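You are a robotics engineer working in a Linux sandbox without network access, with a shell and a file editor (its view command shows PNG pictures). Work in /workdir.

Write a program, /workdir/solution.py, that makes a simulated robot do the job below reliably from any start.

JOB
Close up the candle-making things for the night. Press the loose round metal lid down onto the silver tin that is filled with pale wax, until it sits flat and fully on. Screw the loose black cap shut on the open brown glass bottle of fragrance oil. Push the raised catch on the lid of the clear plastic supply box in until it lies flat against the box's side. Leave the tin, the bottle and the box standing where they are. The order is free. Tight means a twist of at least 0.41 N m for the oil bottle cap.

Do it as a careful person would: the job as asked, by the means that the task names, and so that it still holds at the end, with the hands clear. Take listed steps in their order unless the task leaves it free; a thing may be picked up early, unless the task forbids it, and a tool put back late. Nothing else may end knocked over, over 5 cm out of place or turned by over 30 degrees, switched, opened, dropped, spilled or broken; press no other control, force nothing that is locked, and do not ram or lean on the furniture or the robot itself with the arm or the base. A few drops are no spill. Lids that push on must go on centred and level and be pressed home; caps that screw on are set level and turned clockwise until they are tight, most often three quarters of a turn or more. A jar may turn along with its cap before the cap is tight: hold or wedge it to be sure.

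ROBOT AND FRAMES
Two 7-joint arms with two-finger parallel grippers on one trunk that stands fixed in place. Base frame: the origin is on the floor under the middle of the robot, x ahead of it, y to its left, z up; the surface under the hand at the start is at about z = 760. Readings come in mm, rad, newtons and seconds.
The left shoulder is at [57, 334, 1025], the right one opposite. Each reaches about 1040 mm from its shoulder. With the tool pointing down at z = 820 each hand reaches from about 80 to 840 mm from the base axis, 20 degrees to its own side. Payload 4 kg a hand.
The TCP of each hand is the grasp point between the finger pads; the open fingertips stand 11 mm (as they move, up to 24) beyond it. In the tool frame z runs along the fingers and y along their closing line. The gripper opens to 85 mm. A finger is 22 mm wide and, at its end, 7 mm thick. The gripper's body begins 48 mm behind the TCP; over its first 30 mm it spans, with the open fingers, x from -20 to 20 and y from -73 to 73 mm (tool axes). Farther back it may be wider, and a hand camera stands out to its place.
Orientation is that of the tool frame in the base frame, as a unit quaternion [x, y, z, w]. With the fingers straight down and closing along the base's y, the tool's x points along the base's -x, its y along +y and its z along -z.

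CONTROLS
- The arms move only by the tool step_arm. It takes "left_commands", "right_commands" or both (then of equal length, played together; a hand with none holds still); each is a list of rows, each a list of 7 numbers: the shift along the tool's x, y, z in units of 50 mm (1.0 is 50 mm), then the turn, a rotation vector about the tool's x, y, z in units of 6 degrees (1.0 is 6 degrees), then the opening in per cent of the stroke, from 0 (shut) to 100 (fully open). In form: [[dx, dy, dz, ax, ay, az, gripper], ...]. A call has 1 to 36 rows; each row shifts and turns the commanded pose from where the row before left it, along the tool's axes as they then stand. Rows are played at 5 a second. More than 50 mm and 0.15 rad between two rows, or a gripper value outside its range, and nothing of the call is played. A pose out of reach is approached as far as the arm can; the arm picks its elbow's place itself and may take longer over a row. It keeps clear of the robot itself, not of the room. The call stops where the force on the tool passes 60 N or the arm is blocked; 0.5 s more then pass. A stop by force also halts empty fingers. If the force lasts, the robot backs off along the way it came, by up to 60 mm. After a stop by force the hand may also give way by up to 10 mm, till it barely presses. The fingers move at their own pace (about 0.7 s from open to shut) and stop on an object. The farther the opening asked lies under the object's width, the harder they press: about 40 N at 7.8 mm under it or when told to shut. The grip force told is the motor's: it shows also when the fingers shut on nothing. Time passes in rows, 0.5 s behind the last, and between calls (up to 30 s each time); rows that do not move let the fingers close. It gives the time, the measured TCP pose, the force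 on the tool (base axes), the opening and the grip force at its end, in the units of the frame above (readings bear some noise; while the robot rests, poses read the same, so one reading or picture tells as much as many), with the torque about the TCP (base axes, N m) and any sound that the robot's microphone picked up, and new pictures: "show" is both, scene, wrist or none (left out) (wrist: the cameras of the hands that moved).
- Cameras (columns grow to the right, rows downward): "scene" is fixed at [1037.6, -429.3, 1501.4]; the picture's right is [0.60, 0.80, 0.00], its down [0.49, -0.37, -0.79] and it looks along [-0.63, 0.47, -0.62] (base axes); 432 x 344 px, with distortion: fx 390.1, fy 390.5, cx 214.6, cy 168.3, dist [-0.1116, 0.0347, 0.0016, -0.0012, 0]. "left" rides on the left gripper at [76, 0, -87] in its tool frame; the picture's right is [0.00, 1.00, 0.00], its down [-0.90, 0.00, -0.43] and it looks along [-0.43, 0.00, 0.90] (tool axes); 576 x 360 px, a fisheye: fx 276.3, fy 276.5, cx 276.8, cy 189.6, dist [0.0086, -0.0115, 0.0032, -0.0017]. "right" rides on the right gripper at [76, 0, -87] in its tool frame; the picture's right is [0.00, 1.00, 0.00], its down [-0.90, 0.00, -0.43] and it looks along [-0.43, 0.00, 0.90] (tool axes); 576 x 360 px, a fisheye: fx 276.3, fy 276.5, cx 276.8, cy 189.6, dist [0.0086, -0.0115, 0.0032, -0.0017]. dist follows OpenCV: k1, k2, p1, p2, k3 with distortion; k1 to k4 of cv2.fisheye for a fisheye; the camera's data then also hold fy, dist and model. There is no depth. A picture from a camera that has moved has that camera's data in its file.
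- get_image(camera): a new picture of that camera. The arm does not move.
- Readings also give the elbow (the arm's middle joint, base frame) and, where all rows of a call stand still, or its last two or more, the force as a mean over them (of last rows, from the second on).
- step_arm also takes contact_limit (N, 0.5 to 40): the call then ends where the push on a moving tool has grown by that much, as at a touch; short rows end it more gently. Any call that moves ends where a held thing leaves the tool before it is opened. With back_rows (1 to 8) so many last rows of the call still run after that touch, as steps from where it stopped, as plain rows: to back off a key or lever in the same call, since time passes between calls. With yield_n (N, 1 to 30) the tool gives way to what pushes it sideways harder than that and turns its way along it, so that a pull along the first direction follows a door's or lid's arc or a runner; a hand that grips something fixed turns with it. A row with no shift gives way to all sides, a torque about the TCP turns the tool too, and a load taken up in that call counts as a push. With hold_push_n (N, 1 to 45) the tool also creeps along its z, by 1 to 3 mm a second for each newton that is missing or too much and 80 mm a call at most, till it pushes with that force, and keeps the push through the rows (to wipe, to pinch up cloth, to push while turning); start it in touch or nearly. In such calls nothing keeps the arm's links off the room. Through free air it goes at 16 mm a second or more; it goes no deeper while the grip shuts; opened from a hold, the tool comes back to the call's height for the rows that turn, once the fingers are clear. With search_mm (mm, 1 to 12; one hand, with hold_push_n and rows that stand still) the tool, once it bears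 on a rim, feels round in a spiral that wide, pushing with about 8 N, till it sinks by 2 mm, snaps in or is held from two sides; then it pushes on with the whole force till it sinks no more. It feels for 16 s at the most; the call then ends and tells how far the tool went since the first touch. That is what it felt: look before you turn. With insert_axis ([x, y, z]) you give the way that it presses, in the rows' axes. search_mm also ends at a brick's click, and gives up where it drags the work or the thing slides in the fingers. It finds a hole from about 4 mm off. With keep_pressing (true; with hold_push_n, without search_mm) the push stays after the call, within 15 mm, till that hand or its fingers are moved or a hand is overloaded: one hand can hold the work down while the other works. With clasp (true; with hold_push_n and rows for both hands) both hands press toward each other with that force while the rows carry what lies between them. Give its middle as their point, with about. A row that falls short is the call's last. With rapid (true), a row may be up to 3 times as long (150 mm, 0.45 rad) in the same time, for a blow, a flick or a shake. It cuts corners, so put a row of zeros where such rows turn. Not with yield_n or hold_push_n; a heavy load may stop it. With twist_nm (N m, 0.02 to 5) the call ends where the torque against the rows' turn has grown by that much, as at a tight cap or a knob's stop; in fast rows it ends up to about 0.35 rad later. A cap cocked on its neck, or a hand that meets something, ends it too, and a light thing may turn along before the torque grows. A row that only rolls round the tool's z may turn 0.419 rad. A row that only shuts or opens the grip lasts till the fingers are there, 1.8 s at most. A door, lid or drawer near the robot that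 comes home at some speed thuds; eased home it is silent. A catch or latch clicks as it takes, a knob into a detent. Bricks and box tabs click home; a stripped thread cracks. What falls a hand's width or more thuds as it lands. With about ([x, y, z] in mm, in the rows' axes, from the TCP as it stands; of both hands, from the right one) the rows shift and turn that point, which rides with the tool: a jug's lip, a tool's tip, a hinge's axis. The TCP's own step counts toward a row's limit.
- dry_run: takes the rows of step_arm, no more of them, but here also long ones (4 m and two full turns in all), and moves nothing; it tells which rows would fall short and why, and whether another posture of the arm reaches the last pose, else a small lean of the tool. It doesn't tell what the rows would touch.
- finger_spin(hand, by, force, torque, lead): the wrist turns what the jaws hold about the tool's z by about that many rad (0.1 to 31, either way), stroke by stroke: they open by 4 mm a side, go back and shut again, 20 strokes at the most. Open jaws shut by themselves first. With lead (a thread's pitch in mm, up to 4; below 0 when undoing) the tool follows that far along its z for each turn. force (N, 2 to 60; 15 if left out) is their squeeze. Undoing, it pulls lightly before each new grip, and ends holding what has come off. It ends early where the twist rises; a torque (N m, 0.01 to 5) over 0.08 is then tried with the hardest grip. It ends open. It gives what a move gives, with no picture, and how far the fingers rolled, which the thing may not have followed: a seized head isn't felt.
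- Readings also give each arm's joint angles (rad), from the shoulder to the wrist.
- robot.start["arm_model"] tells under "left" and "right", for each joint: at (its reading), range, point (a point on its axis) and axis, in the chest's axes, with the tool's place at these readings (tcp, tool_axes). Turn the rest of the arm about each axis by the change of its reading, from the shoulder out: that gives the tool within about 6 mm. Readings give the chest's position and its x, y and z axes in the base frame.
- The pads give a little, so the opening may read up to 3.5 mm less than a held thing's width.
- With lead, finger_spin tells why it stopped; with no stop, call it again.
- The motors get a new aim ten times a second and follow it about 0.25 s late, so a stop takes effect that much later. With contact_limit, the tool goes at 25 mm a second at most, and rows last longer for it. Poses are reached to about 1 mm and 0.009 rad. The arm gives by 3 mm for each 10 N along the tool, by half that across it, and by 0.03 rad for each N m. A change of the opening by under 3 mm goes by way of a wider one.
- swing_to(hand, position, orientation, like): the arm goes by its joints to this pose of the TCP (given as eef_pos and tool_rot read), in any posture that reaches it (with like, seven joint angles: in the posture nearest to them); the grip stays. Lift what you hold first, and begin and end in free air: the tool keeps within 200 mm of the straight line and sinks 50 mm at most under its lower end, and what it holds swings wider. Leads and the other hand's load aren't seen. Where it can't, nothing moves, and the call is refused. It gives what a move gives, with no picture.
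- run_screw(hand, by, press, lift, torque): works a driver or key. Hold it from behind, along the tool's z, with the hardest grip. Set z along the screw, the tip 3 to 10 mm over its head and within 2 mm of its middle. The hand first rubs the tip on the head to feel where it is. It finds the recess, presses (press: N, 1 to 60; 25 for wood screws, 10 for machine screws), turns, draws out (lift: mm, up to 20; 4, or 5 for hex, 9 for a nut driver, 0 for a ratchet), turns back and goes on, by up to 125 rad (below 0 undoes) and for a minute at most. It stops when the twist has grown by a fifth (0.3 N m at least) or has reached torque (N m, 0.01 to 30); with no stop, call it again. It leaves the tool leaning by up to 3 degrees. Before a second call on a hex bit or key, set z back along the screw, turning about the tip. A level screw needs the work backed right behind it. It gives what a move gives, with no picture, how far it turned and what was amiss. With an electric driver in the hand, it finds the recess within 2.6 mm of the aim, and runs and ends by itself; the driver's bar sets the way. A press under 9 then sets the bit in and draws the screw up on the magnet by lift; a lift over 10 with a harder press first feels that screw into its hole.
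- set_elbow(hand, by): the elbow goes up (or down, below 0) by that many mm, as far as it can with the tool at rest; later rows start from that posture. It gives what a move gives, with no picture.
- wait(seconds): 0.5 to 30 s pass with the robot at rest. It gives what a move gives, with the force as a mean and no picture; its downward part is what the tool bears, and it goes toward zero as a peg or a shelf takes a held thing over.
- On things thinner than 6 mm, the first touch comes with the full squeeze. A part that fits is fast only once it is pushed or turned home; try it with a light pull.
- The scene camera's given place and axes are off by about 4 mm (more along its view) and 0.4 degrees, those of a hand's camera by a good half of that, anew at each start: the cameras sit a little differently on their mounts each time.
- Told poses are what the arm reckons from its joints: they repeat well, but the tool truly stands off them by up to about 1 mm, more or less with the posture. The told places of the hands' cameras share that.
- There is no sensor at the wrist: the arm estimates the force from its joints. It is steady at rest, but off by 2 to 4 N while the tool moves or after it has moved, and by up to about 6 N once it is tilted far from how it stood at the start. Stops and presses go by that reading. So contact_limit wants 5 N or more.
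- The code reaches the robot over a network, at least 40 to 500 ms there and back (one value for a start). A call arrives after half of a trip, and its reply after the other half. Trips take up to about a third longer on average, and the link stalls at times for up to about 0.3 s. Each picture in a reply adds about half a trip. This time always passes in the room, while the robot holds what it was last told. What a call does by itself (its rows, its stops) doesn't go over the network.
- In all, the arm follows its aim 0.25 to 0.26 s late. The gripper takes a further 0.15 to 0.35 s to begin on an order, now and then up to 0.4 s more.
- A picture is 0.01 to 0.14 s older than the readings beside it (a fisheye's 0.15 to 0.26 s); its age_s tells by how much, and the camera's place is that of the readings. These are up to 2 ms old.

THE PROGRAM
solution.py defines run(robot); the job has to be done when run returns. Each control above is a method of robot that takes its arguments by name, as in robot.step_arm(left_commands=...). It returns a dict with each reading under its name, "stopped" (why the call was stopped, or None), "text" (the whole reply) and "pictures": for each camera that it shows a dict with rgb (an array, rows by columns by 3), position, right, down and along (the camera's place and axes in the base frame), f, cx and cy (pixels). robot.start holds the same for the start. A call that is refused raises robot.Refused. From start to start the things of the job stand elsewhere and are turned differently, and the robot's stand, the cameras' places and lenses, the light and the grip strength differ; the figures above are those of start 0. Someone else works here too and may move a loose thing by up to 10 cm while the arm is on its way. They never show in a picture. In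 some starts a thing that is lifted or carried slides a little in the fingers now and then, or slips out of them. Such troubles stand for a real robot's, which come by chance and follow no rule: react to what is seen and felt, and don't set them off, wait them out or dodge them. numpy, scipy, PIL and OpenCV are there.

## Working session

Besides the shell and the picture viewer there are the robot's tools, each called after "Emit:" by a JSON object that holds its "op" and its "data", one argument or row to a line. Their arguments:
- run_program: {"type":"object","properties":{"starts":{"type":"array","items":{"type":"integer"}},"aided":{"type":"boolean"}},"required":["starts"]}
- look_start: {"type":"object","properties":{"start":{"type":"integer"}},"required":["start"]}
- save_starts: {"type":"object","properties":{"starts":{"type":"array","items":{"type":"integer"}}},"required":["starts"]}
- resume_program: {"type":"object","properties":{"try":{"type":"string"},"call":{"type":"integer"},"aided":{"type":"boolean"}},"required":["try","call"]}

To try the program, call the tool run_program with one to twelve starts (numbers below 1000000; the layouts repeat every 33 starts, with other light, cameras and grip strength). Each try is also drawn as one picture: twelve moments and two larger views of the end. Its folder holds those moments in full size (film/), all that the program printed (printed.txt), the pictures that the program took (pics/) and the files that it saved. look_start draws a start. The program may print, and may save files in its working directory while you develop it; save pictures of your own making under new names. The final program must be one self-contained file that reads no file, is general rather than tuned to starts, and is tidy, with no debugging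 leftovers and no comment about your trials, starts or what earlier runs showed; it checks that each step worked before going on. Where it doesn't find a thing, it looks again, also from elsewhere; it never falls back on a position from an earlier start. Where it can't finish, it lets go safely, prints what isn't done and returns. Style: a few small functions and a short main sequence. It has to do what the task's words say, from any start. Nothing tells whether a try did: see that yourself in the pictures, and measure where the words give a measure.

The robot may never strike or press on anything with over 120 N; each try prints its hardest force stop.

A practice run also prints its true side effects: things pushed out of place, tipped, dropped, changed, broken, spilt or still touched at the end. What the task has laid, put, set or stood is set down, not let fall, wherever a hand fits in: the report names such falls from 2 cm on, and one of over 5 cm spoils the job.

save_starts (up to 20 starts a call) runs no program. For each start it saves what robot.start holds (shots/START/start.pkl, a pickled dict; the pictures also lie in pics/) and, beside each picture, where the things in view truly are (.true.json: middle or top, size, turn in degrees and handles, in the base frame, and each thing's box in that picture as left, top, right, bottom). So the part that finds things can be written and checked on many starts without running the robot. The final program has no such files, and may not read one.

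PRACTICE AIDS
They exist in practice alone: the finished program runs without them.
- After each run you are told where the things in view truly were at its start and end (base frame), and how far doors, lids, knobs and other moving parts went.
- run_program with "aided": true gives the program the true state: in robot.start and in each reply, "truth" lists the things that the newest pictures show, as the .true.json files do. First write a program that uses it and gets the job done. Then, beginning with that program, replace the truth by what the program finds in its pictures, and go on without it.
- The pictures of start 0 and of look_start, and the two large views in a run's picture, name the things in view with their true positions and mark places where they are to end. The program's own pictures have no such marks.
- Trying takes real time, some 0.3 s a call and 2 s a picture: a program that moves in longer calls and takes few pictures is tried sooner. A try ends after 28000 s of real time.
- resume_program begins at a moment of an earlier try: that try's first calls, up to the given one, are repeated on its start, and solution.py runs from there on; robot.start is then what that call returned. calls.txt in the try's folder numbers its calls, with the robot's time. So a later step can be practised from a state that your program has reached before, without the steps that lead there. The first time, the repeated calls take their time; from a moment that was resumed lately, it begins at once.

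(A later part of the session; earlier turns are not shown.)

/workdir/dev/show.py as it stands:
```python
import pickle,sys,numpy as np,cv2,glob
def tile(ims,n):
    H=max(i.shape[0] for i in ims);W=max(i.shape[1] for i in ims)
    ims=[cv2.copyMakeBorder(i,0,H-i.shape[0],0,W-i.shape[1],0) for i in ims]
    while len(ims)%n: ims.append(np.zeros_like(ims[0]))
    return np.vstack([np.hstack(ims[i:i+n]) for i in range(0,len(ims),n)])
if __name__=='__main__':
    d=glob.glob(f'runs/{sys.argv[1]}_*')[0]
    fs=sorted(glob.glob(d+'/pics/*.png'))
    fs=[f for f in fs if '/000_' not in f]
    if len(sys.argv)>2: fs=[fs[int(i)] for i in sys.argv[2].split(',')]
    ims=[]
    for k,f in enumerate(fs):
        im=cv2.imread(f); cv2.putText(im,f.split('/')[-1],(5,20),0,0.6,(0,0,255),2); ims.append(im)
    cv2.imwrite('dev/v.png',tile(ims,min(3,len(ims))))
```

Emit:
{"op": "run_program", "data": {
  "starts": [11],
  "aided": true
}}

```text
start 11: the program ran to its end; ended at 56 s after 45 calls; force stops 0; side effects: none; picture: runs/010_start11/film.png
truly, at the start (base frame, mm): lavender tin candle middle [765.0, 158.0, 782.0], turned -174.0 degrees; fragrance oil bottle middle [718.0, -91.0, 800.0], turned 162.0 degrees; supply box catch middle [698.0, -270.0, 813.0], turned to 80.0 degrees (shut 0.0, open 80.0); dye bottle middle [737.0, -250.0, 805.0], turned -178.0 degrees
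truly, at the end (base frame, mm): lavender tin candle middle [765.0, 158.0, 782.0], turned -174.0 degrees; fragrance oil bottle middle [718.0, -91.0, 800.0], turned 162.0 degrees; supply box catch middle [709.0, -272.0, 804.0], turned to -0.0 degrees (shut 0.0, open 80.0); dye bottle cap middle [744.0, -266.0, 805.0], turned -174.0 degrees; dye bottle middle [742.0, -249.0, 805.0], turned -174.0 degrees; dye bottle middle [746.0, -321.0, 805.0], turned -172.0 degrees; dye bottle middle [744.0, -264.0, 774.0], turned -174.0 degrees; supply box lid middle [774.0, -267.0, 829.0], turned to -0.0 degrees (shut 0.0, open 115.0); dye bottle cap middle [746.0, -282.0, 774.0], turned -174.0 degrees; long tealight wick middle [737.0, -198.0, 810.0], turned -86.0 degrees; dye bottle cap middle [748.0, -338.0, 805.0], turned -172.0 degrees; dye bottle middle [738.0, -327.0, 774.0], turned 7.0 degrees; dye bottle cap middle [738.0, -222.0, 774.0], turned 176.0 degrees; lift-out tray middle [775.0, -267.0, 804.0], turned -86.0 degrees; dye bottle cap middle [740.0, -344.0, 774.0], turned 7.0 degrees; dye bottle middle [739.0, -205.0, 774.0], turned 176.0 degrees
truly, parts that move: supply box catch turns from 0 (shut) to 80 (open) degrees: 80 at the start, -0 to 80 on the way, -0 at the end; supply box lid turns from 0 (shut) to 115 (open) degrees: -0 at the start, -0 to -0 on the way, -0 at the end
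name': 'supply box catch', 'centre': [704.0, -271.0, 804.0], 'handles': [[702.0, -271.0, 797.0]], 'pivot': [707.0, -271.0, 812.0], 'now': 6.1}
go r [ 687.1 -269.9  822.1] err [-1.3  0.1  0.4] [ 0.   0.1 -0. ] F [-2.0, -1.4, 0.5] T [0.06, 0.05, 0.03] op 0.0 24.2 t 41.7
      truth {'name': 'supply box catch', 'centre': [705.0, -271.0, 804.0], 'handles': [[704.0, -271.0, 796.0]], 'pivot': [707.0, -271.0, 812.0], 'now': -0.0}
go r [ 689.3 -269.9  822.3] err [-1.1  0.1  0.6] [ 0.   0.1 -0. ] F [-3.0, -1.6, 0.9] T [0.02, 0.1, 0.02] op 0.0 23.8 t 43.1
      truth {'name': 'supply box catch', 'centre': [707.0, -271.0, 804.0], 'handles': [[706.0, -271.0, 796.0]], 'pivot': [709.0, -271.0, 812.0], 'now': -0.0}
go r [ 691.1 -269.8  822.8] err [-1.3  0.2  1.1] [ 0.   0.1 -0. ] F [-3.5, -1.4, 1.0] T [-0.06, 0.06, 0.1] op 0.0 23.9 t 44.6
      truth {'name': 'supply box catch', 'centre': [709.0, -271.0, 804.0], 'handles': [[708.0, -271.0, 796.0]], 'pivot': [711.0, -271.0, 812.0], 'now': -0.0}
go r [ 693.2 -270.   822.4] err [-1.2  0.   0.7] [-0.1 -0.1  0.2] F [-3.9, -1.3, 0.6] T [-0.13, -0.05, 0.24] op 0.0 24.7 t 46.1
      truth {'name': 'supply box catch', 'centre': [711.0, -272.0, 804.0], 'handles': [[710.0, -272.0, 796.0]], 'pivot': [714.0, -272.0, 812.0], 'now': -0.0}
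go r [ 694.5 -269.4  822. ] err [-1.9  0.6  0.3] [-0.1 -0.2  0.2] F [-5.5, -1.8, 1.0] T [-0.16, -0.12, 0.28] op 0.0 23.5 t 47.6
      truth {'name': 'supply box catch', 'centre': [713.0, -272.0, 804.0], 'handles': [[712.0, -272.0, 796.0]], 'pivot': [715.0, -272.0, 812.0], 'now': -0.0}
go r [ 671.7 -270.   823.4] err [1.3 0.  1.7] [ 0.  -0.3 -0. ] F [1.6, -0.4, 0.7] T [0.01, 0.31, 0.05] op 0.0 24.8 t 49.0
go r [ 670.4 -270.3  904. ] err [ 0.  -0.3  1.3] [ 0.1 -0.1 -0.1] F [1.3, -0.6, -0.2] T [-0.05, 0.16, 0.05] op 0.0 24.0 t 50.4
go l [ 704.2 -143.7  984.8] err [0.5 0.2 0.2] [0.2 0.4 0.3] F [1.0, 2.2, -1.0] T [-0.3, 0.2, -0.19] op 0.0 25.8 t 52.2
go r [ 678.4 -270.1  903.2] err [ 0.  -0.1  0.5] [ 0.1 -0.   0. ] F [1.1, -0.4, -0.3] T [-0.05, 0.1, 0.03] op 85.0 0.0 t 53.7
      truth {'name': 'supply box catch', 'centre': [709.0, -272.0, 804.0], 'handles': [[708.0, -272.0, 796.0]], 'pivot': [712.0, -272.0, 812.0], 'now': -0.0}
go r [ 666.8 -270.7  853.8] err [ 0.8 -0.7  1.8] [ 0.   0.  -0.2] F [0.9, -1.7, 0.9] T [0.19, 0.23, 0.2] op 85.0 0.0 t 55.5
      truth {'name': 'supply box catch', 'centre': [709.0, -272.0, 804.0], 'handles': [[708.0, -272.0, 796.0]], 'pivot': [712.0, -272.0, 812.0], 'now': -0.0}
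```

```bash
cd /workdir; sed "s/truth {'name': 'supply box catch', 'centre'//" runs/010_start11/printed.txt | cut -c1-150 | head -34; python3 dev/show.py 010 0,1,2,3,-2,-1
```

```text
swing r [ 678.5 -269.9  962.3] err [ 0.1  0.1 -0.4] [-0.2  0.1 -0.1] F [0.2, -0.4, 0.0] T [-0.03, 0.1, 0.12] op 85.0 0.0 t 9.3
[-0.131, 0.709, -0.471, 1.199, 0.389, 1.107, -0.353]
go r [ 677.8 -269.8  902.5] err [-0.6  0.2 -0.2] [-0.2  0.1 -0. ] F [1.0, -0.1, -0.7] T [-0.09, 0.2, 0.14] op 85.0 0.0 t 10.5
      : [698.0, -270.0, 813.0], 'handles': [[690.0, -270.0, 813.0]], 'pivot': [706.0, -270.0, 812.0], 'now': 80.0}
go r [ 665.6 -269.8  852.7] err [-0.4  0.2  0.7] [ 0.2  0.2 -0.2] F [0.7, -0.3, -0.2] T [0.07, 0.1, 0.18] op 85.0 0.1 t 12.3
      : [698.0, -270.0, 813.0], 'handles': [[690.0, -270.0, 813.0]], 'pivot': [706.0, -270.0, 812.0], 'now': 80.0}
go r [ 678.7 -270.1  902.3] err [ 0.3 -0.1 -0.4] [ 0.2 -0.1  0. ] F [0.4, -0.7, -0.8] T [-0.03, -0.02, 0.07] op 5.1 2.4 t 14.1
swing l [ 703.7 -143.8  984.4] err [ 0.   0.1 -0.2] [-0.1 -0.1 -0. ] F [1.5, 2.1, 0.0] T [0.04, 0.15, -0.28] op 85.0 0.0 t 22.3
[0.45, 0.792, -0.293, 1.199, 0.244, 0.393, -0.028]
go l [ 763.5 -204.2  903.9] err [-0.2 -0.3 -0.7] [ 0.2 -0.1 -0.2] F [1.7, 2.6, -0.5] T [-0.21, 0.24, -0.29] op 0.0 25.9 t 24.2
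      : [698.0, -270.0, 813.0], 'handles': [[690.0, -270.0, 813.0]], 'pivot': [706.0, -270.0, 812.0], 'now': 80.0}
go l [ 765.3 -204.6  869.6] err [ 1.6 -0.7  5. ] [-0.  -0.4 -0.2] F [3.0, 1.6, -0.7] T [-0.11, 0.17, -0.35] op 0.0 25.0 t 25.7
   >> stopped in row 5 (left hand): the force on the tool changed by as much as was asked; the commanded pose now lies on the row's line, as far along
go l [ 763.3 -204.2  859.8] err [0. 0. 0.] [0. 0. 0.] F [0.7, 1.6, 0.6] T [0.03, -0.1, -0.16] op 0.0 23.7 t 27.6
go l [ 764.3 -204.8  859.4] err [ 1.  -0.6  9.6] [-0.4 -0.1  0. ] F [-0.9, 2.3, 8.0] T [0.07, -0.05, -0.22] op 0.0 23.6 t 28.6
      : [698.0, -270.0, 813.0], 'handles': [[691.0, -270.0, 813.0]], 'pivot': [706.0, -270.0, 812.0], 'now': 80.0}
go r [ 678.5 -269.9  845.5] err [0.1 0.1 0.8] [ 0.1 -0.1  0. ] F [1.1, -0.3, 0.3] T [-0.04, 0.18, 0.02] op 0.0 24.2 t 30.4
go r [ 678.5 -269.9  836.8] err [0.1 0.1 0.1] [ 0.  -0.2 -0. ] F [0.8, -0.3, 1.2] T [-0.03, 0.2, 0.09] op 0.0 24.4 t 31.4
      : [698.0, -270.0, 813.0], 'handles': [[691.0, -270.0, 813.0]], 'pivot': [707.0, -270.0, 812.0], 'now': 80.0}
go r [ 678.6 -270.   829.9] err [0.2 0.  1.2] [ 0.  -0.2 -0. ] F [1.0, -0.6, 2.3] T [-0.03, 0.23, 0.05] op 0.0 23.4 t 32.9
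      : [699.0, -270.0, 809.0], 'handles': [[692.0, -270.0, 805.0]], 'pivot': [707.0, -270.0, 812.0], 'now': 53.3}
go r [ 678.1 -269.9  822.7] err [-0.3  0.1  1. ] [ 0.  -0.2 -0. ] F [1.1, -0.7, 1.3] T [0.02, 0.23, 0.06] op 0.0 24.2 t 34.4
      : [700.0, -270.0, 806.0], 'handles': [[695.0, -270.0, 801.0]], 'pivot': [707.0, -270.0, 812.0], 'now': 33.6}
go r [ 679.7 -270.1  822.6] err [-0.7 -0.1  0.9] [ 0.1 -0.   0. ] F [-0.5, -1.0, 1.3] T [0.02, 0.08, 0.08] op 0.0 24.1 t 35.8
      : [701.0, -271.0, 806.0], 'handles': [[696.0, -270.0, 800.0]], 'pivot': [707.0, -271.0, 812.0], 'now': 28.8}
go r [ 681.9 -270.2  822.2] err [-0.5 -0.2  0.5] [ 0.1 -0.2  0. ] F [-0.5, -0.9, 1.1] T [0.04, 0.15, 0.04] op 0.0 24.5 t 37.3
      : [702.0, -271.0, 805.0], 'handles': [[698.0, -271.0, 799.0]], 'pivot': [707.0, -271.0, 812.0], 'now': 20.7}
go r [ 683.9 -269.6  822. ] err [-0.5  0.4  0.3] [ 0.1 -0.   0. ] F [-0.9, -1.1, 0.8] T [0.04, 0.14, 0.07] op 0.0 23.6 t 38.7
      : [703.0, -271.0, 805.0], 'handles': [[700.0, -271.0, 798.0]], 'pivot': [707.0, -271.0, 812.0], 'now': 14.2}
go r [ 685.7 -270.2  822.3] err [-0.7 -0.2  0.6] [ 0. -0. -0.] F [-1.7, -1.4, 0.8] T [0.05, 0.07, 0.06] op 0.0 23.8 t 40.2
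      : [704.0, -271.0, 804.0], 'handles': [[702.0, -271.0, 797.0]], 'pivot': [707.0, -271.0, 812.0], 'now': 6.1}
go r [ 687.1 -269.9  822.1] err [-1.3  0.1  0.4] [ 0.   0.1 -0. ] F [-2.0, -1.4, 0.5] T [0.06, 0.05, 0.03] op 0.0 24.2 t 41.7
      : [705.0, -271.0, 804.0], 'handles': [[704.0, -271.0, 796.0]], 'pivot': [707.0, -271.0, 812.0], 'now': -0.0}
go r [ 689.3 -269.9  822.3] err [-1.1  0.1  0.6] [ 0.   0.1 -0. ] F [-3.0, -1.6, 0.9] T [0.02, 0.1, 0.02] op 0.0 23.8 t 43.1
```

View /workdir/dev/v.png

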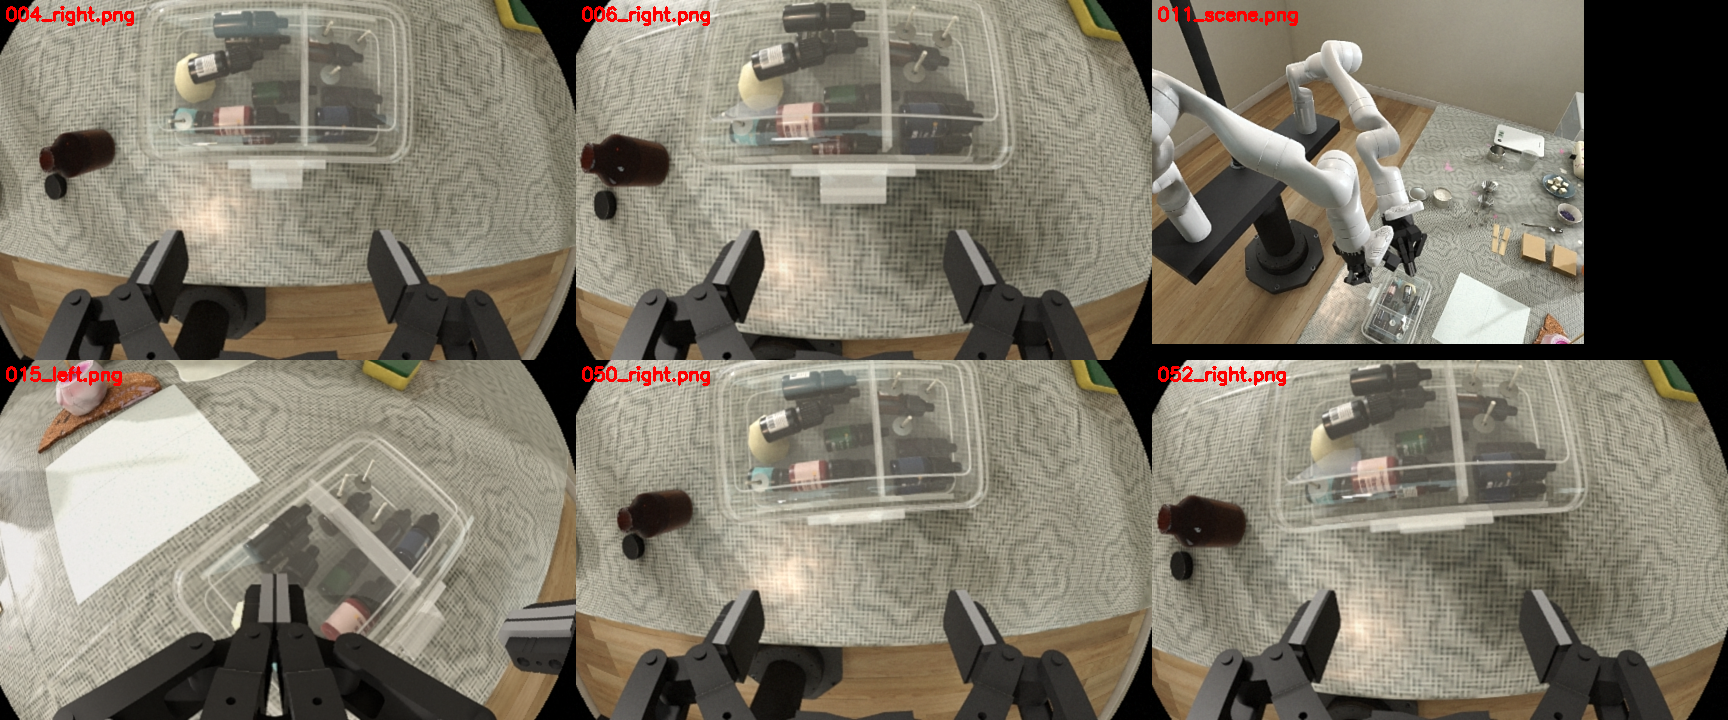

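```bash
cd /workdir; cat > dev/a_head.py <<'E'
"""Close up the candle-making things: lid on the tin, cap on the bottle, catch in."""
from collections import namedtuple

import cv2
import numpy as np
from scipy import ndimage, optimize, signal, spatial
from scipy.spatial.transform import Rotation

# Lengths are in mm, angles in degrees, forces in N and twists in N m.
Round = namedtuple("Round", "name radius height")
LID = Round("tin lid", 35.5, 12.0)
TIN = Round("tin", 32.0, 44.0)
CAP = Round("bottle cap", 15.0, 12.0)
BOTTLE = Round("oil bottle", 20.0, 80.0)
BOX = "supply box"
BOX_LENGTH, BOX_DEPTH, BOX_HEIGHT = 200.0, 130.0, 75.0
HINGE_HEIGHT = 52.0          # of the catch's hinge over the table

TABLE = 760.0
SAFE = TABLE + 100.0         # fingertips and what they carry travel at this height
UP = np.array([0.0, 0.0, 1.0])
CAMERA = np.array([76.0, 0.0, -87.0])    # in the tool frame
WRIST = np.array([0.0, 0.0, -309.5])
OPEN = 85.0
UPRIGHT_POSTURE = [0.1, 0.6, -0.4, 1.3, 0.4, 0.8, -0.4]
LEVEL_POSTURE = [0.0, 1.2, -0.5, 1.8, 0.3, -1.2, 0.3]


class Trouble(Exception):
    """A step did not work out; it may be tried again."""


E
cat > dev/b_motion.py <<'E'
# ---------------------------------------------------------------- geometry

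def level(heading):
    return np.array([np.cos(np.radians(heading)), np.sin(np.radians(heading)), 0.0])


def at(xy, z):
    return np.array([xy[0], xy[1], z], float)


def attitude(heading, lean):
    """Fingers down but leaning toward the heading, closing level, the camera on top."""
    return Rotation.from_euler("ZYX", [heading, -lean, 180.0], degrees=True)


def finger_length(opening):
    """How far the fingertips stand beyond the TCP."""
    return np.interp(opening, [0, 30, 50, 70, 85], [23.5, 23.2, 20.8, 16.0, 10.5])


def tip_pose(point, rot, corner):
    """The pose that puts the front (+1) or lower (-1) corner of the shut fingers on a point."""
    return point - rot.apply([11.0 * corner, 0.0, finger_length(0)]), rot


def grasp_pose(foot, width, heading, lean):
    """The pose that grips a low disc, the fingers' lower corners just over its foot."""
    rot = attitude(heading, lean)
    tips = foot + 4.0 * level(heading) + (1.5 + 11.0 * np.sin(np.radians(lean))) * UP
    return tips - rot.apply([0.0, 0.0, finger_length(width)]), rot


def hand_points(pose, opening):
    """Points on the outside of the fingers, the hand, its cameras and the wrist."""
    tip, half = finger_length(opening), opening / 2
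    body = 63.0 + 0.12 * opening
    sections = np.array([(-350, 45, 45), (-140, 42, 42), (-95, 36, 45), (-78, 22, body),
                         (-48, 20, body), (tip - 37, 13, half + 22), (tip, 11, half + 7)])
    turn = np.linspace(0, 2 * np.pi, 28, endpoint=False)
    ring = np.sign([np.cos(turn), np.sin(turn)]) * np.abs([np.cos(turn), np.sin(turn)]) ** 0.6
    points = [np.c_[ring[0] * np.interp(z, *sections.T[[0, 1]]),
                    ring[1] * np.interp(z, *sections.T[[0, 2]]), np.full(len(turn), z)]
              for z in np.arange(tip, -350, -10)]
    cube = np.mgrid[-1:2, -1:2, -1:2].reshape(3, -1).T
    points += [CAMERA + cube * 15.0, [55.0, 0.0, -160.0] + cube * [20.0, 45.0, 15.0]]
    return pose[0] + pose[1].apply(np.vstack(points))


def solid_points(thing, place):
    """Points that fill a thing that stands on the table."""
    if thing == BOX:
        deep, wide, z = np.mgrid[-18:BOX_DEPTH:8, -BOX_LENGTH / 2:BOX_LENGTH / 2 + 1:8,
                                 BOX_HEIGHT:0:-8].reshape(3, -1, 1)
        keep = ((deep >= -4) | (np.abs(wide) < 22))[:, 0]
        points = deep * level(place[2]) + wide * level(place[2] + 90) + z * UP
        return at(place, TABLE) + points[keep]
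    r = thing.radius + 3.0
    points = np.mgrid[-r:r:5, -r:r:5, thing.height + 5:0:-8].reshape(3, -1).T
    return at(place, TABLE) + points[np.hypot(*points.T[:2]) <= r]


def obstacles(places, but=(), also=()):
    clouds = [solid_points(thing, place) for thing, place in places.items() if thing not in but]
    return spatial.cKDTree(np.vstack([np.zeros((1, 3)), *clouds, *also]))


def pose_cost(arm, pose, opening, around):
    """Small for a pose well within reach, clear of things and facing away from the shoulder."""
    pos, rot = pose
    reach = np.linalg.norm(pos + rot.apply(WRIST) - arm.shoulder)
    if not 330 < reach < 712:
        return np.inf
    gap = around.query(hand_points(pose, opening), distance_upper_bound=30)[0].min()
    askew = rot.apply([0, 1, 0]) @ level(arm.bearing(pos))
    return max(0, 22 - gap) ** 2 / 10 + max(0, reach - 670) / 10 + 4 * askew ** 2


def best_heading(arm, xy, poses_for, opening, around):
    """The cost and the heading at which the arm takes the poses most easily."""
    costs = [(max(pose_cost(arm, pose, opening, around) for pose in poses_for(heading)), heading)
             for heading in arm.bearing(xy) + np.arange(-80, 81, 8)]
    return min(costs)


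def cheapest(options, what):
    """Of the tuples (cost, ...), what follows the lowest cost."""
    cost, *choice = min(options, key=lambda option: option[0])
    if cost > 45:
        raise Trouble(f"no clear way to reach the {what}")
    return choice


# ---------------------------------------------------------------- arms

class Arm:
    """One arm. Every move starts from the measured pose."""

    def __init__(self, robot, side):
        self.robot, self.side, self.reply = robot, side, robot.start
        self.outward = 1 if side == "left" else -1
        self.shoulder = np.array([57.0, 334.0 * self.outward, 1025.0])
        self.asked_opening = OPEN
        self.lies_level = False

    def read(self, name):
        return np.array(self.reply[f"{self.side}_{name}"], float)

    @property
    def pos(self):
        return self.read("eef_pos")

    @property
    def rot(self):
        return Rotation.from_quat(self.read("tool_rot"))

    def bearing(self, xy):
        return np.degrees(np.arctan2(xy[1] - self.shoulder[1], xy[0] - self.shoulder[0]))

    def follow(self, poses, **options):
        """Play one row for each pose; tell whether the call was stopped."""
        rows, pos, rot = [], self.pos, self.rot
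        for next_pos, next_rot in poses:
            shift = rot.inv().apply(next_pos - pos) / 50
            turn = (rot.inv() * next_rot).as_rotvec(degrees=True) / 6
            rows.append([*shift.tolist(), *turn.tolist(), 100 * self.asked_opening / OPEN])
            pos, rot = next_pos, next_rot
        for first in range(0, len(rows), 36):
            commands = {f"{self.side}_commands": rows[first:first + 36]}
            self.reply = self.robot.step_arm(**commands, **options)
            if self.reply["stopped"]:
                return True
        return False

    def line(self, pos, rot, step):
        turn = (self.rot.inv() * rot).as_rotvec()
        count = 1 + int(max(np.linalg.norm(pos - self.pos) / step, np.linalg.norm(turn) / 0.12))
        return [(self.pos + part * (pos - self.pos), self.rot * Rotation.from_rotvec(part * turn))
                for part in np.arange(1, count + 1) / count]

    def move(self, pos, rot=None, step=30.0, within=2.0):
        """Go through free air to a pose, and correct what is left over."""
        rot = self.rot if rot is None else rot
        for _ in range(4):
            poses = self.line(pos, rot, step)
            if self.follow(poses + poses[-1:]):
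                raise Trouble(f"the {self.side} hand was stopped: {self.reply['stopped']}")
            miss = np.linalg.norm(self.pos - pos)
            askew = np.degrees((self.rot.inv() * rot).magnitude())
            if miss < within and askew < 1:
                return
        if miss > 3 or askew > 2:
            raise Trouble(f"the {self.side} hand fell {miss:.0f} mm short")

    def shift(self, vector, step=10.0):
        """Shift the commanded pose; against something, the arm's give turns this into a push."""
        self.follow(self.line(self.pos + vector, self.rot, step))

    def feel(self, vector, force=6.0, step=4.0):
        """Shift until the push has grown by the force; tell whether it did."""
        return self.follow(self.line(self.pos + vector, self.rot, step), contact_limit=force)

    def grip(self, opening):
        self.asked_opening = opening
        self.follow([(self.pos, self.rot)] * 2)
        return float(self.read("opening"))

    def rise(self):
        """Go straight up until the fingertips are over everything."""
        lowest = hand_points((self.pos, self.rot), self.asked_opening)[:, 2].min()
        if lowest < SAFE - 3:
            self.move(self.pos + (SAFE - lowest) * UP, step=20.0, within=5.0)

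    def go_over(self, pose):
        """Travel over everything to a pose, or to straight above it if it lies lower."""
        self.rise()
        lowest = hand_points(pose, self.asked_opening)[:, 2].min()
        self.move(pose[0] + max(0.0, SAFE - lowest) * UP, pose[1])

    def swing(self, pose, posture):
        self.reply = self.robot.swing_to(hand=self.side, position=pose[0].tolist(),
                                         orientation=pose[1].as_quat().tolist(), like=posture)
        self.lies_level = posture is LEVEL_POSTURE

    def lookout(self, x=520.0, y=190.0):
        return np.array([x, y * self.outward, 1030.0]), attitude(0, 25)

    def park(self):
        """Draw back high up to the arm's own side."""
        pose = self.lookout(480.0, 330.0)
        self.rise()
        if self.lies_level:
            self.move(at(self.pos, 1000.0))
            self.swing(pose, UPRIGHT_POSTURE)
        else:
            self.move(at(self.pos, max(self.pos[2], 950.0)), within=5.0)
            self.move(*pose, step=40.0, within=5.0)

    def look(self):
        return self.robot.get_image(camera=self.side)["pictures"][self.side]


E
cat > dev/c_truth.py <<'E'
NAMES={LID:'tin lid',TIN:'lavender tin candle',CAP:'oil bottle cap',BOTTLE:'fragrance oil bottle',BOX:'supply box catch'}
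def true_place(thing,z=False):
    t=TRUTH[NAMES[thing]]
    if thing==BOX: return np.array([*t['pivot'][:2],np.degrees(np.arctan2(t['axis'][1],t['axis'][0]))-90])
    return np.array(t['centre'][:3 if z else 2])
def survey(arms,things):
    for a in arms: a.move(*a.lookout())
    for a in arms: TAG[0]='survey'; a.look()
    return {t:true_place(t) for t in things}
def view_pose(xy,rot,ahead=0.):
    forward=np.cross(UP,rot.apply([0,1,0]))
    return at(xy,TABLE)-ahead*forward-rot.apply(CAMERA),rot
def inspect(arm,thing,place,rot,ahead=0.):
    arm.go_over(view_pose(place,rot,ahead)); TAG[0]='inspect '+NAMES[thing]+(' held' if arm.asked_opening==0 else '')
    p=arm.look(); return true_place(thing),p
def held_foot(arm,thing,picture):
    return true_place(thing,True)-6*UP
def catch_is_flat(arm,place):
    inspect(arm,BOX,place,attitude(place[2],20))
    return TRUTH[NAMES[BOX]]['now']<3
E
cat > dev/d_tasks.py <<'E'
# ---------------------------------------------------------------- setting a cover on its vessel

def jaw_for(cover):
    return min(OPEN, 2 * cover.radius + 20)


def grasp_plan(arm, cover, thing, places, lean):
    """The cost and heading for holding the cover where it lies, or on its vessel."""
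    foot = at(places[thing], TABLE if thing == cover else TABLE + thing.height - 8)
    return best_heading(arm, foot, lambda h: [grasp_pose(foot, 2 * cover.radius, h, lean)],
                        jaw_for(cover), obstacles(places, but=(cover, thing)))


def choose_carrier(arms, cover, vessel, places):
    options = [(max(grasp_plan(arm, cover, thing, places, lean)[0] for thing in (cover, vessel))
                + lean / 5, arm, lean) for arm in arms for lean in (20, 26, 32, 38)]
    return cheapest(options, cover.name)


def home_in(arm, cover, thing, places, lean, ahead=0.0):
    """Look at a thing from close above until it stands where it was last seen."""
    for _ in range(4):
        heading, = cheapest([grasp_plan(arm, cover, thing, places, lean)], thing.name)
        before = places[thing]
        places[thing], picture = inspect(arm, thing, before, attitude(heading, lean), ahead)
        if np.linalg.norm(places[thing] - before) < 8:
            return heading, picture
    raise Trouble(f"the {thing.name} is not where it seemed to be")


def pick_up(arm, cover, places, lean):
    arm.grip(OPEN)
    heading, _ = home_in(arm, cover, cover, places, lean)
    pose = grasp_pose(at(places[cover], TABLE), 2 * cover.radius, heading, lean)
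    arm.grip(jaw_for(cover))
    arm.go_over(pose)
    if arm.feel(pose[0] + 3 * UP - arm.pos, 8.0, 5.0):
        raise Trouble(f"the fingers met something on the way down to the {cover.name}")
    arm.move(*pose, within=0.7)
    if abs(arm.grip(0.0) - 2 * cover.radius) > 3:
        raise Trouble(f"the fingers missed the {cover.name}")
    arm.rise()


def set_on(arm, cover, vessel, places, lean):
    """Line the held cover up with its vessel, both seen in one picture, and lower it on."""
    _, picture = home_in(arm, cover, vessel, places, lean, ahead=vessel.radius + 3 if cover==LID else 0)
    rim = at(places[vessel], TABLE + vessel.height)
    on_rim = arm.pos + rim - held_foot(arm, cover, picture)
    rot = arm.rot
    arm.move(at(on_rim, arm.pos[2]), rot)
    arm.move(on_rim + 5 * UP, rot, step=15.0, within=0.4)
    LOG('above',arm,on_rim)
    hit=arm.feel(-22 * UP, 6.0, 1.5)
    LOG(f'sunk {on_rim[2]-arm.pos[2]:.1f} {hit}',arm,on_rim)
    return on_rim[2]-arm.pos[2]


def let_go(arm, cover):
    arm.grip(jaw_for(cover))
    arm.rise()


# ---------------------------------------------------------------- the tin

def press_lid(arm, places, lean):
    middle = at(places[TIN], TABLE + TIN.height + 4)
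    heading, = cheapest([best_heading(arm, middle, lambda h: [tip_pose(middle, attitude(h, lean), -1)],
                                      0.0, obstacles(places, but=(LID, TIN)))], TIN.name)
    arm.grip(0.0)
    heights = []
    for spot in [0 * UP] + [22 * level(heading + turn) for turn in (0, 180, 90, 270)]:
        pos, rot = tip_pose(middle + spot, attitude(heading, lean), -1)
        if not heights:
            arm.go_over((pos, rot))
        arm.move(pos + 14 * UP, rot)
        arm.feel(-60 * UP, 28.0, 3.0)
        heights.append(arm.pos[2] - pos[2])
        arm.shift(12 * UP)
    print('heights',np.round(heights,1))
    arm.rise()
    arm.grip(OPEN)
    inspect(arm, LID, places[TIN], attitude(heading, lean))


def close_tin(arms, places):
    arm, lean = choose_carrier(arms, LID, TIN, places)
    print('lid by',arm.side,lean)
    other(arms, arm).park()
    pick_up(arm, LID, places, lean)
    set_on(arm, LID, TIN, places, lean)
    let_go(arm, LID)
    TAG[0]='lid laid'; arm.look()
    del places[LID]
    press_lid(arm, places, lean)
    arm.park()


def other(arms, arm):
    return arms[1] if arm is arms[0] else arms[0]


# ---------------------------------------------------------------- the bottle

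def hold_pose(xy, heading, back=0.0):
    """The nearly level hand whose fingertips take the bottle's body."""
    rot = attitude(heading, 78)
    return at(xy, TABLE + 33) - rot.apply([0, 0, 8.0 + back]), rot


def turn_pose(xy, heading, lean):
    return grasp_pose(at(xy, TABLE + BOTTLE.height - 10), 2 * CAP.radius, heading, lean)


def choose_holder(arms, places):
    xy, around, options = places[BOTTLE], obstacles(places, but=(BOTTLE, CAP)), []
    for holder in arms:
        cost, heading = best_heading(holder, xy, lambda h: [hold_pose(xy, h), hold_pose(xy, h, 40)], 62.0, around)
        turner = other(arms, holder)
        middle = turner.bearing(xy)
        crowded = max(0, 40 - holder.outward * (middle - heading)) / 3
        for lean in (10, 16, 22, 28, 34, 40):
            effort = max(pose_cost(turner, turn_pose(xy, middle + turn, lean), 44.0, around) for turn in (-30, 30))
            options.append((cost + effort + crowded + lean / 5, holder, heading, lean))
    return cheapest(options, BOTTLE.name)


def hold_bottle(holder, xy, heading):
    pos, rot = hold_pose(xy, heading, 40)
    holder.grip(62.0)
    holder.swing((at(pos - 60 * level(heading), 1000.0), rot), LEVEL_POSTURE)
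    holder.go_over((pos, rot))
    TAG[0]='holder'; holder.look()
    if holder.feel(pos - holder.pos, 10.0, 5.0) or holder.feel(hold_pose(xy, heading)[0] - holder.pos, 10.0, 5.0):
        raise Trouble("the holding hand met something")
    holder.move(*hold_pose(xy, heading), within=1.0)
    if abs(holder.grip(0.0) - 2 * BOTTLE.radius) > 4:
        raise Trouble("the fingers missed the bottle")


def screw_tight(turner, xy, lean):
    middle = turner.bearing(xy)
    turner.grip(44.0)
    turner.go_over(turn_pose(xy, middle + 30, lean))
    pose = turn_pose(xy, middle + 30, lean)
    turner.feel(pose[0] - turner.pos, 8.0, 4.0)
    twists, rest, turned = [], None, 0
    for stroke in range(14):
        turner.move(*turn_pose(xy, middle + 30, lean), within=0.8)
        w=turner.grip(0.0)
        turner.shift(-6 * UP)
        heading = middle + 30
        log=[]
        while heading > middle - 29:
            step = 5 if twists and twists[-1] > 0.18 else 10
            turn_about(turner, xy, -step)
            heading -= step; turned += step
            twists.append(turner.read("torque")[2] - (rest or 0)); log.append(twists[-1])
            if len(twists) > 3 and min(twists[-3:]) > 0.45 and np.mean(twists[-3:]) > 0.55:
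                break
        else:
            if rest is None:
                rest = np.mean(twists)
            log.append(0)
        LOG(f'stroke {turned} w {w} {turner.read("grasp_force")} rest {rest:.2f} {np.round(log,2).tolist()}',turner,None,quiet=log[-1]==0)
        turner.shift(6 * UP)
        turner.grip(44.0)
        if log[-1]!=0: return
        turn_about(turner, xy, middle + 30 - heading)
    raise Trouble("the cap did not get tight")


def turn_about(arm, xy, angle):
    """Turn the hand about the upright axis through xy."""
    axis, count = at(xy, 0.0), int(np.ceil(abs(angle) / 5.0 - 0.01))
    turns = [Rotation.from_euler("z", angle * k / count, degrees=True) for k in range(1, count + 1)]
    arm.follow([(axis + turn.apply(arm.pos - axis), turn * arm.rot) for turn in turns])


def close_bottle(arms, places):
    arm, lean = choose_carrier(arms, CAP, BOTTLE, places)
    print('cap by',arm.side,lean)
    pick_up(arm, CAP, places, lean)
    set_on(arm, CAP, BOTTLE, places, lean)
    let_go(arm, CAP)
    del places[CAP]
    places[BOTTLE],_=inspect(arm,BOTTLE,places[BOTTLE],arm.rot)
    arm.park()
    holder, heading, lean = choose_holder(arms, places)
    print('hold by',holder.side,heading,lean)
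    turner = other(arms, holder)
    hold_bottle(holder, places[BOTTLE], heading)
    turner.grip(OPEN)
    places[BOTTLE],_=inspect(turner,BOTTLE,places[BOTTLE],attitude(turner.bearing(places[BOTTLE]),lean))
    screw_tight(turner, places[BOTTLE], lean)
    turner.park()
    holder.grip(62.0)
    holder.move(*hold_pose(places[BOTTLE], heading, 40), step=10.0)
    holder.park()


# ---------------------------------------------------------------- the box

def push_catch(arms, places):
    pusher = min(arms, key=lambda arm: np.linalg.norm(places[BOX][:2] - arm.shoulder[:2]))
    holder = other(arms, pusher)
    pusher.grip(OPEN)
    places[BOX], _ = inspect(pusher, BOX, places[BOX], attitude(places[BOX][2], 20))
    hinge, heading = at(places[BOX], TABLE + HINGE_HEIGHT), places[BOX][2]
    inward = level(heading)
    push = tip_pose(hinge - 12 * inward - 11 * UP, attitude(heading, 12), +1)
    spot = at(hinge + 75 * inward + 60 * holder.outward * level(heading + 90), TABLE + BOX_HEIGHT)
    around = obstacles(places, but=(BOX,), also=[hand_points((push[0] + [0,0,z], push[1]), 0.0) for z in (0, 30, 60)])
    options = []
    for lean in (20, 30, 40, 50, 58):
        cost, h = best_heading(holder, spot, lambda h: [tip_pose(spot, attitude(h, lean), -1)], 0.0, around)
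        options.append((cost + lean / 10, h, lean))
    h, lean = cheapest(options, BOX)
    print('box held',h,lean,min(options)[0])
    press = tip_pose(spot, attitude(h, lean), -1)
    pusher.grip(0.0); holder.grip(0.0)
    pusher.go_over(push)
    holder.go_over(press)
    if not holder.feel(-40 * UP, 6.0, 3.0):
        raise Trouble("no box under the holding hand")
    LOG(f'box top {holder.pos[2]-press[0][2]:.1f}',holder,None,True)
    holder.shift(-16 * UP, 4.0)
    pusher.feel(push[0] - pusher.pos, 10.0)
    pusher.feel(14 * inward, 10.0, 2.0)
    LOG('pushed',pusher,push[0])
    pusher.shift(-15 * inward)
    holder.shift(30 * UP)
    holder.park()
    pusher.rise(); pusher.grip(OPEN)
    print('flat',catch_is_flat(pusher, places[BOX]))
    pusher.park()


def run(robot):
    arms = [Arm(robot, "left"), Arm(robot, "right")]
    for arm in arms:
        arm.swing(arm.lookout(), UPRIGHT_POSTURE)
    places = survey(arms, (LID, TIN, CAP, BOTTLE, BOX))
    for job in (close_tin, close_bottle, push_catch):
        try:
            job(arms, places)
        except Trouble as e:
            print('TROUBLE',e); return
E
cat > dev/z_debug.py <<'E'


import pickle as _pk
TRUTH={}; TAG=['']; _PICS=[]; _SPY=[None]
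def _brief(names=('tin lid','lavender tin candle','oil bottle cap','fragrance oil bottle','supply box catch'),only=None):
    out=[]
    for n in names:
        t=TRUTH.get(n)
        if t and (only is None or n in only): out.append(f"{n.split()[-1]} {[int(v) for v in t.get('pivot',t['centre'])]}"+(f" a{t['now']}" if 'now' in t else f" y{t['yaw']:.0f} t{t['tilt']}"))
    return '; '.join(out)
class Spy:
    def __init__(s,r): s.r=r; s.start=r.start; s.Refused=r.Refused; s.last=r.start; s.aided='truth' in r.start; s.note(r.start); s.n=0
    def note(s,r):
        s.seen=[t['name'] for t in r.get('truth') or []]
        for t in r.get('truth') or []: TRUTH[t['name']]=t
        for l in r['text'].split('\n'):
            if not l.startswith(('time:','left_','right_','chest','left joints','right joints','truth','pictures')) and 'changed by as much' not in l and l.strip(): print(f"   >> [{getattr(s,'n',0)}]",l[:220])
    def __getattr__(s,k):
        def f(**kw):
            r=getattr(s.r,k)(**kw); s.n+=1; s.note(r)
            if k=='get_image':
                c=kw['camera']; p=dict(r['pictures'][c]); p.update(cam=c,tag=TAG[0],truth=dict(TRUTH),seen=s.seen,n=s.n)
                if c!='scene': p.update(tcp=s.last[c+'_eef_pos'],rot=s.last[c+'_tool_rot'],opening=s.last[c+'_opening'])
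                p['rgb']=cv2.imencode('.png',p['rgb'])[1]; _PICS.append(p); TAG[0]=''
            elif k!='dry_run': s.last=r
            return r
        return f
def LOG(msg,arm=None,ref=None,quiet=False):
    spy=_SPY[0]; t=''
    if spy.aided and not quiet and arm is not None: TAG[0]='log'; arm.look(); t=_brief(only=spy.seen)
    print(f'[{spy.n}]',msg,'' if ref is None else np.round(arm.pos-ref,1),t)
_run=run
def run(robot):
    _SPY[0]=Spy(robot)
    try: _run(_SPY[0])
    finally:
        if _SPY[0].aided:
            for c in ('left','right','scene'): TAG[0]='end'; _SPY[0].get_image(camera=c)
            print('END',_brief(),'t',_SPY[0].last['time'])
        _pk.dump(_PICS,open('pics.pkl','wb'))
E
cat dev/a_head.py dev/b_motion.py dev/c_truth.py dev/d_tasks.py dev/z_debug.py > solution.py
cat > dev/plan_test.py <<'E'
exec(open('solution.py').read())
import json,pickle,time
def layout(s):
    T={}
    for c in ['scene','left','right']:
        for t in json.load(open(f'shots/{s}/pics/000_{c}.true.json'))['things']: T[t['name']]=t
    pv=np.array(T['supply box catch']['pivot'][:2])
    return {TIN:np.array(T['lavender tin candle']['centre'][:2]),BOTTLE:np.array(T['fragrance oil bottle']['centre'][:2]),LID:pv+[-26,420],CAP:pv+[-26,250],BOX:np.r_[pv,0]}
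class Rb: start={}
arms=[Arm(Rb,'left'),Arm(Rb,'right')]
print(attitude(0,25).apply(CAMERA),attitude(0,25).apply([0,1,0]))
for s in range(33):
    P=layout(s); t=time.time(); o=f'{s}'
    for c,v in((LID,TIN),(CAP,BOTTLE)):
        a,l=choose_carrier(arms,c,v,P); o+=f' | {a.side[0]} {l} '+' '.join(f'{x[0]:.0f}/{x[1]-a.bearing(P[t_]):.0f}' for t_ in (c,v) for x in [grasp_plan(a,c,t_,P,l)]); del P[c]
    h,hd,l=choose_holder(arms,P); o+=f' | hold {h.side[0]} {hd:.0f} {pose_cost(h,hold_pose(P[BOTTLE],hd),62.,obstacles(P,but=(BOTTLE,))):.0f} top {other(arms,h).bearing(P[BOTTLE]):.0f} lean {l} {time.time()-t:.1f}s'
    print(o)
E
python3 dev/plan_test.py
```

```text
[3.21116030e+01 1.06544272e-14 1.10967765e+02] [-5.17558102e-17 -1.00000000e+00  1.10990693e-16]
0 | l 20 0/0 0/0 | l 20 0/0 0/0 | hold l -19 0 top 25 lean 22 0.8s
1 | l 20 0/0 0/0 | l 20 0/16 0/0 | hold r 29 0 top -23 lean 16 0.7s
2 | l 20 0/0 1/-24 | l 20 0/0 0/0 | hold r 33 0 top -20 lean 10 0.7s
3 | l 20 0/0 0/0 | l 20 0/0 0/0 | hold l -38 0 top 26 lean 10 0.8s
4 | l 20 0/0 0/0 | r 20 0/0 0/0 | hold l -28 0 top 23 lean 22 0.7s
5 | l 26 0/0 0/0 | l 20 0/0 0/0 | hold l -37 0 top 25 lean 10 0.7s
6 | l 20 0/0 0/0 | l 20 0/0 0/0 | hold l -34 0 top 26 lean 10 0.8s
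7 | l 20 0/0 0/0 | l 26 0/0 0/0 | hold r 18 0 top -24 lean 28 0.7s
8 | l 20 0/0 0/0 | l 20 0/-8 0/0 | hold l -36 0 top 27 lean 10 0.8s
9 | l 20 0/0 0/0 | l 20 0/0 0/0 | hold l -35 0 top 25 lean 22 0.7s
10 | l 20 0/0 0/0 | l 26 0/0 0/0 | hold r 33 0 top -13 lean 28 0.6s
11 | l 20 0/0 0/0 | r 20 1/-24 0/0 | hold l -33 0 top 20 lean 10 0.8s
12 | l 20 0/0 0/0 | l 20 0/0 0/0 | hold l -31 0 top 30 lean 10 0.8s
13 | l 20 0/0 0/0 | r 20 1/24 0/0 | hold r 36 0 top -23 lean 10 0.8s
14 | l 20 0/-8 0/0 | l 26 0/0 0/0 | hold l -24 0 top 25 lean 34 0.7s
15 | l 20 0/0 1/-24 | r 20 0/0 0/0 | hold r 31 0 top -24 lean 10 0.9s
16 | l 20 3/56 0/0 | r 26 0/0 1/8 | hold l -54 3 top 15 lean 34 0.6s
17 | l 20 0/0 0/0 | l 20 0/0 0/0 | hold r 30 0 top -23 lean 16 0.8s
18 | l 20 2/-40 0/0 | r 20 0/0 0/0 | hold r 37 0 top -25 lean 10 0.9s
19 | l 20 0/0 1/0 | r 20 0/0 0/0 | hold l -31 0 top 19 lean 22 0.7s
20 | l 20 0/0 0/0 | r 20 0/0 0/0 | hold l -35 0 top 25 lean 10 0.8s
21 | l 20 0/0 0/0 | l 20 0/0 0/0 | hold r 31 0 top -19 lean 16 0.7s
22 | l 20 0/0 0/0 | l 20 0/0 0/0 | hold l -39 0 top 26 lean 10 0.8s
23 | l 20 0/0 0/0 | l 20 0/0 0/0 | hold r 35 0 top -16 lean 10 0.8s
24 | l 20 0/0 0/0 | l 20 0/0 0/0 | hold l -26 0 top 30 lean 16 0.8s
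25 | l 20 1/-32 0/0 | r 20 0/8 0/0 | hold r 40 0 top -22 lean 10 0.8s
26 | l 20 0/0 0/0 | r 20 0/0 0/8 | hold l -61 1 top 26 lean 10 0.7s
27 | l 20 0/0 0/0 | l 20 0/0 0/0 | hold r 30 0 top -22 lean 16 0.7s
28 | l 20 0/0 0/0 | r 20 2/40 0/0 | hold r 35 0 top -29 lean 10 0.8s
29 | l 20 0/0 0/0 | l 20 2/-48 0/0 | hold r 30 0 top -27 lean 10 0.7s
30 | l 20 0/0 0/0 | l 20 0/0 0/0 | hold l -33 0 top 29 lean 10 0.7s
31 | l 20 0/0 0/0 | r 20 1/24 0/0 | hold r 30 0 top -25 lean 10 0.7s
32 | l 20 0/0 0/0 | l 20 0/0 0/0 | hold r 38 0 top -13 lean 10 0.7s
```

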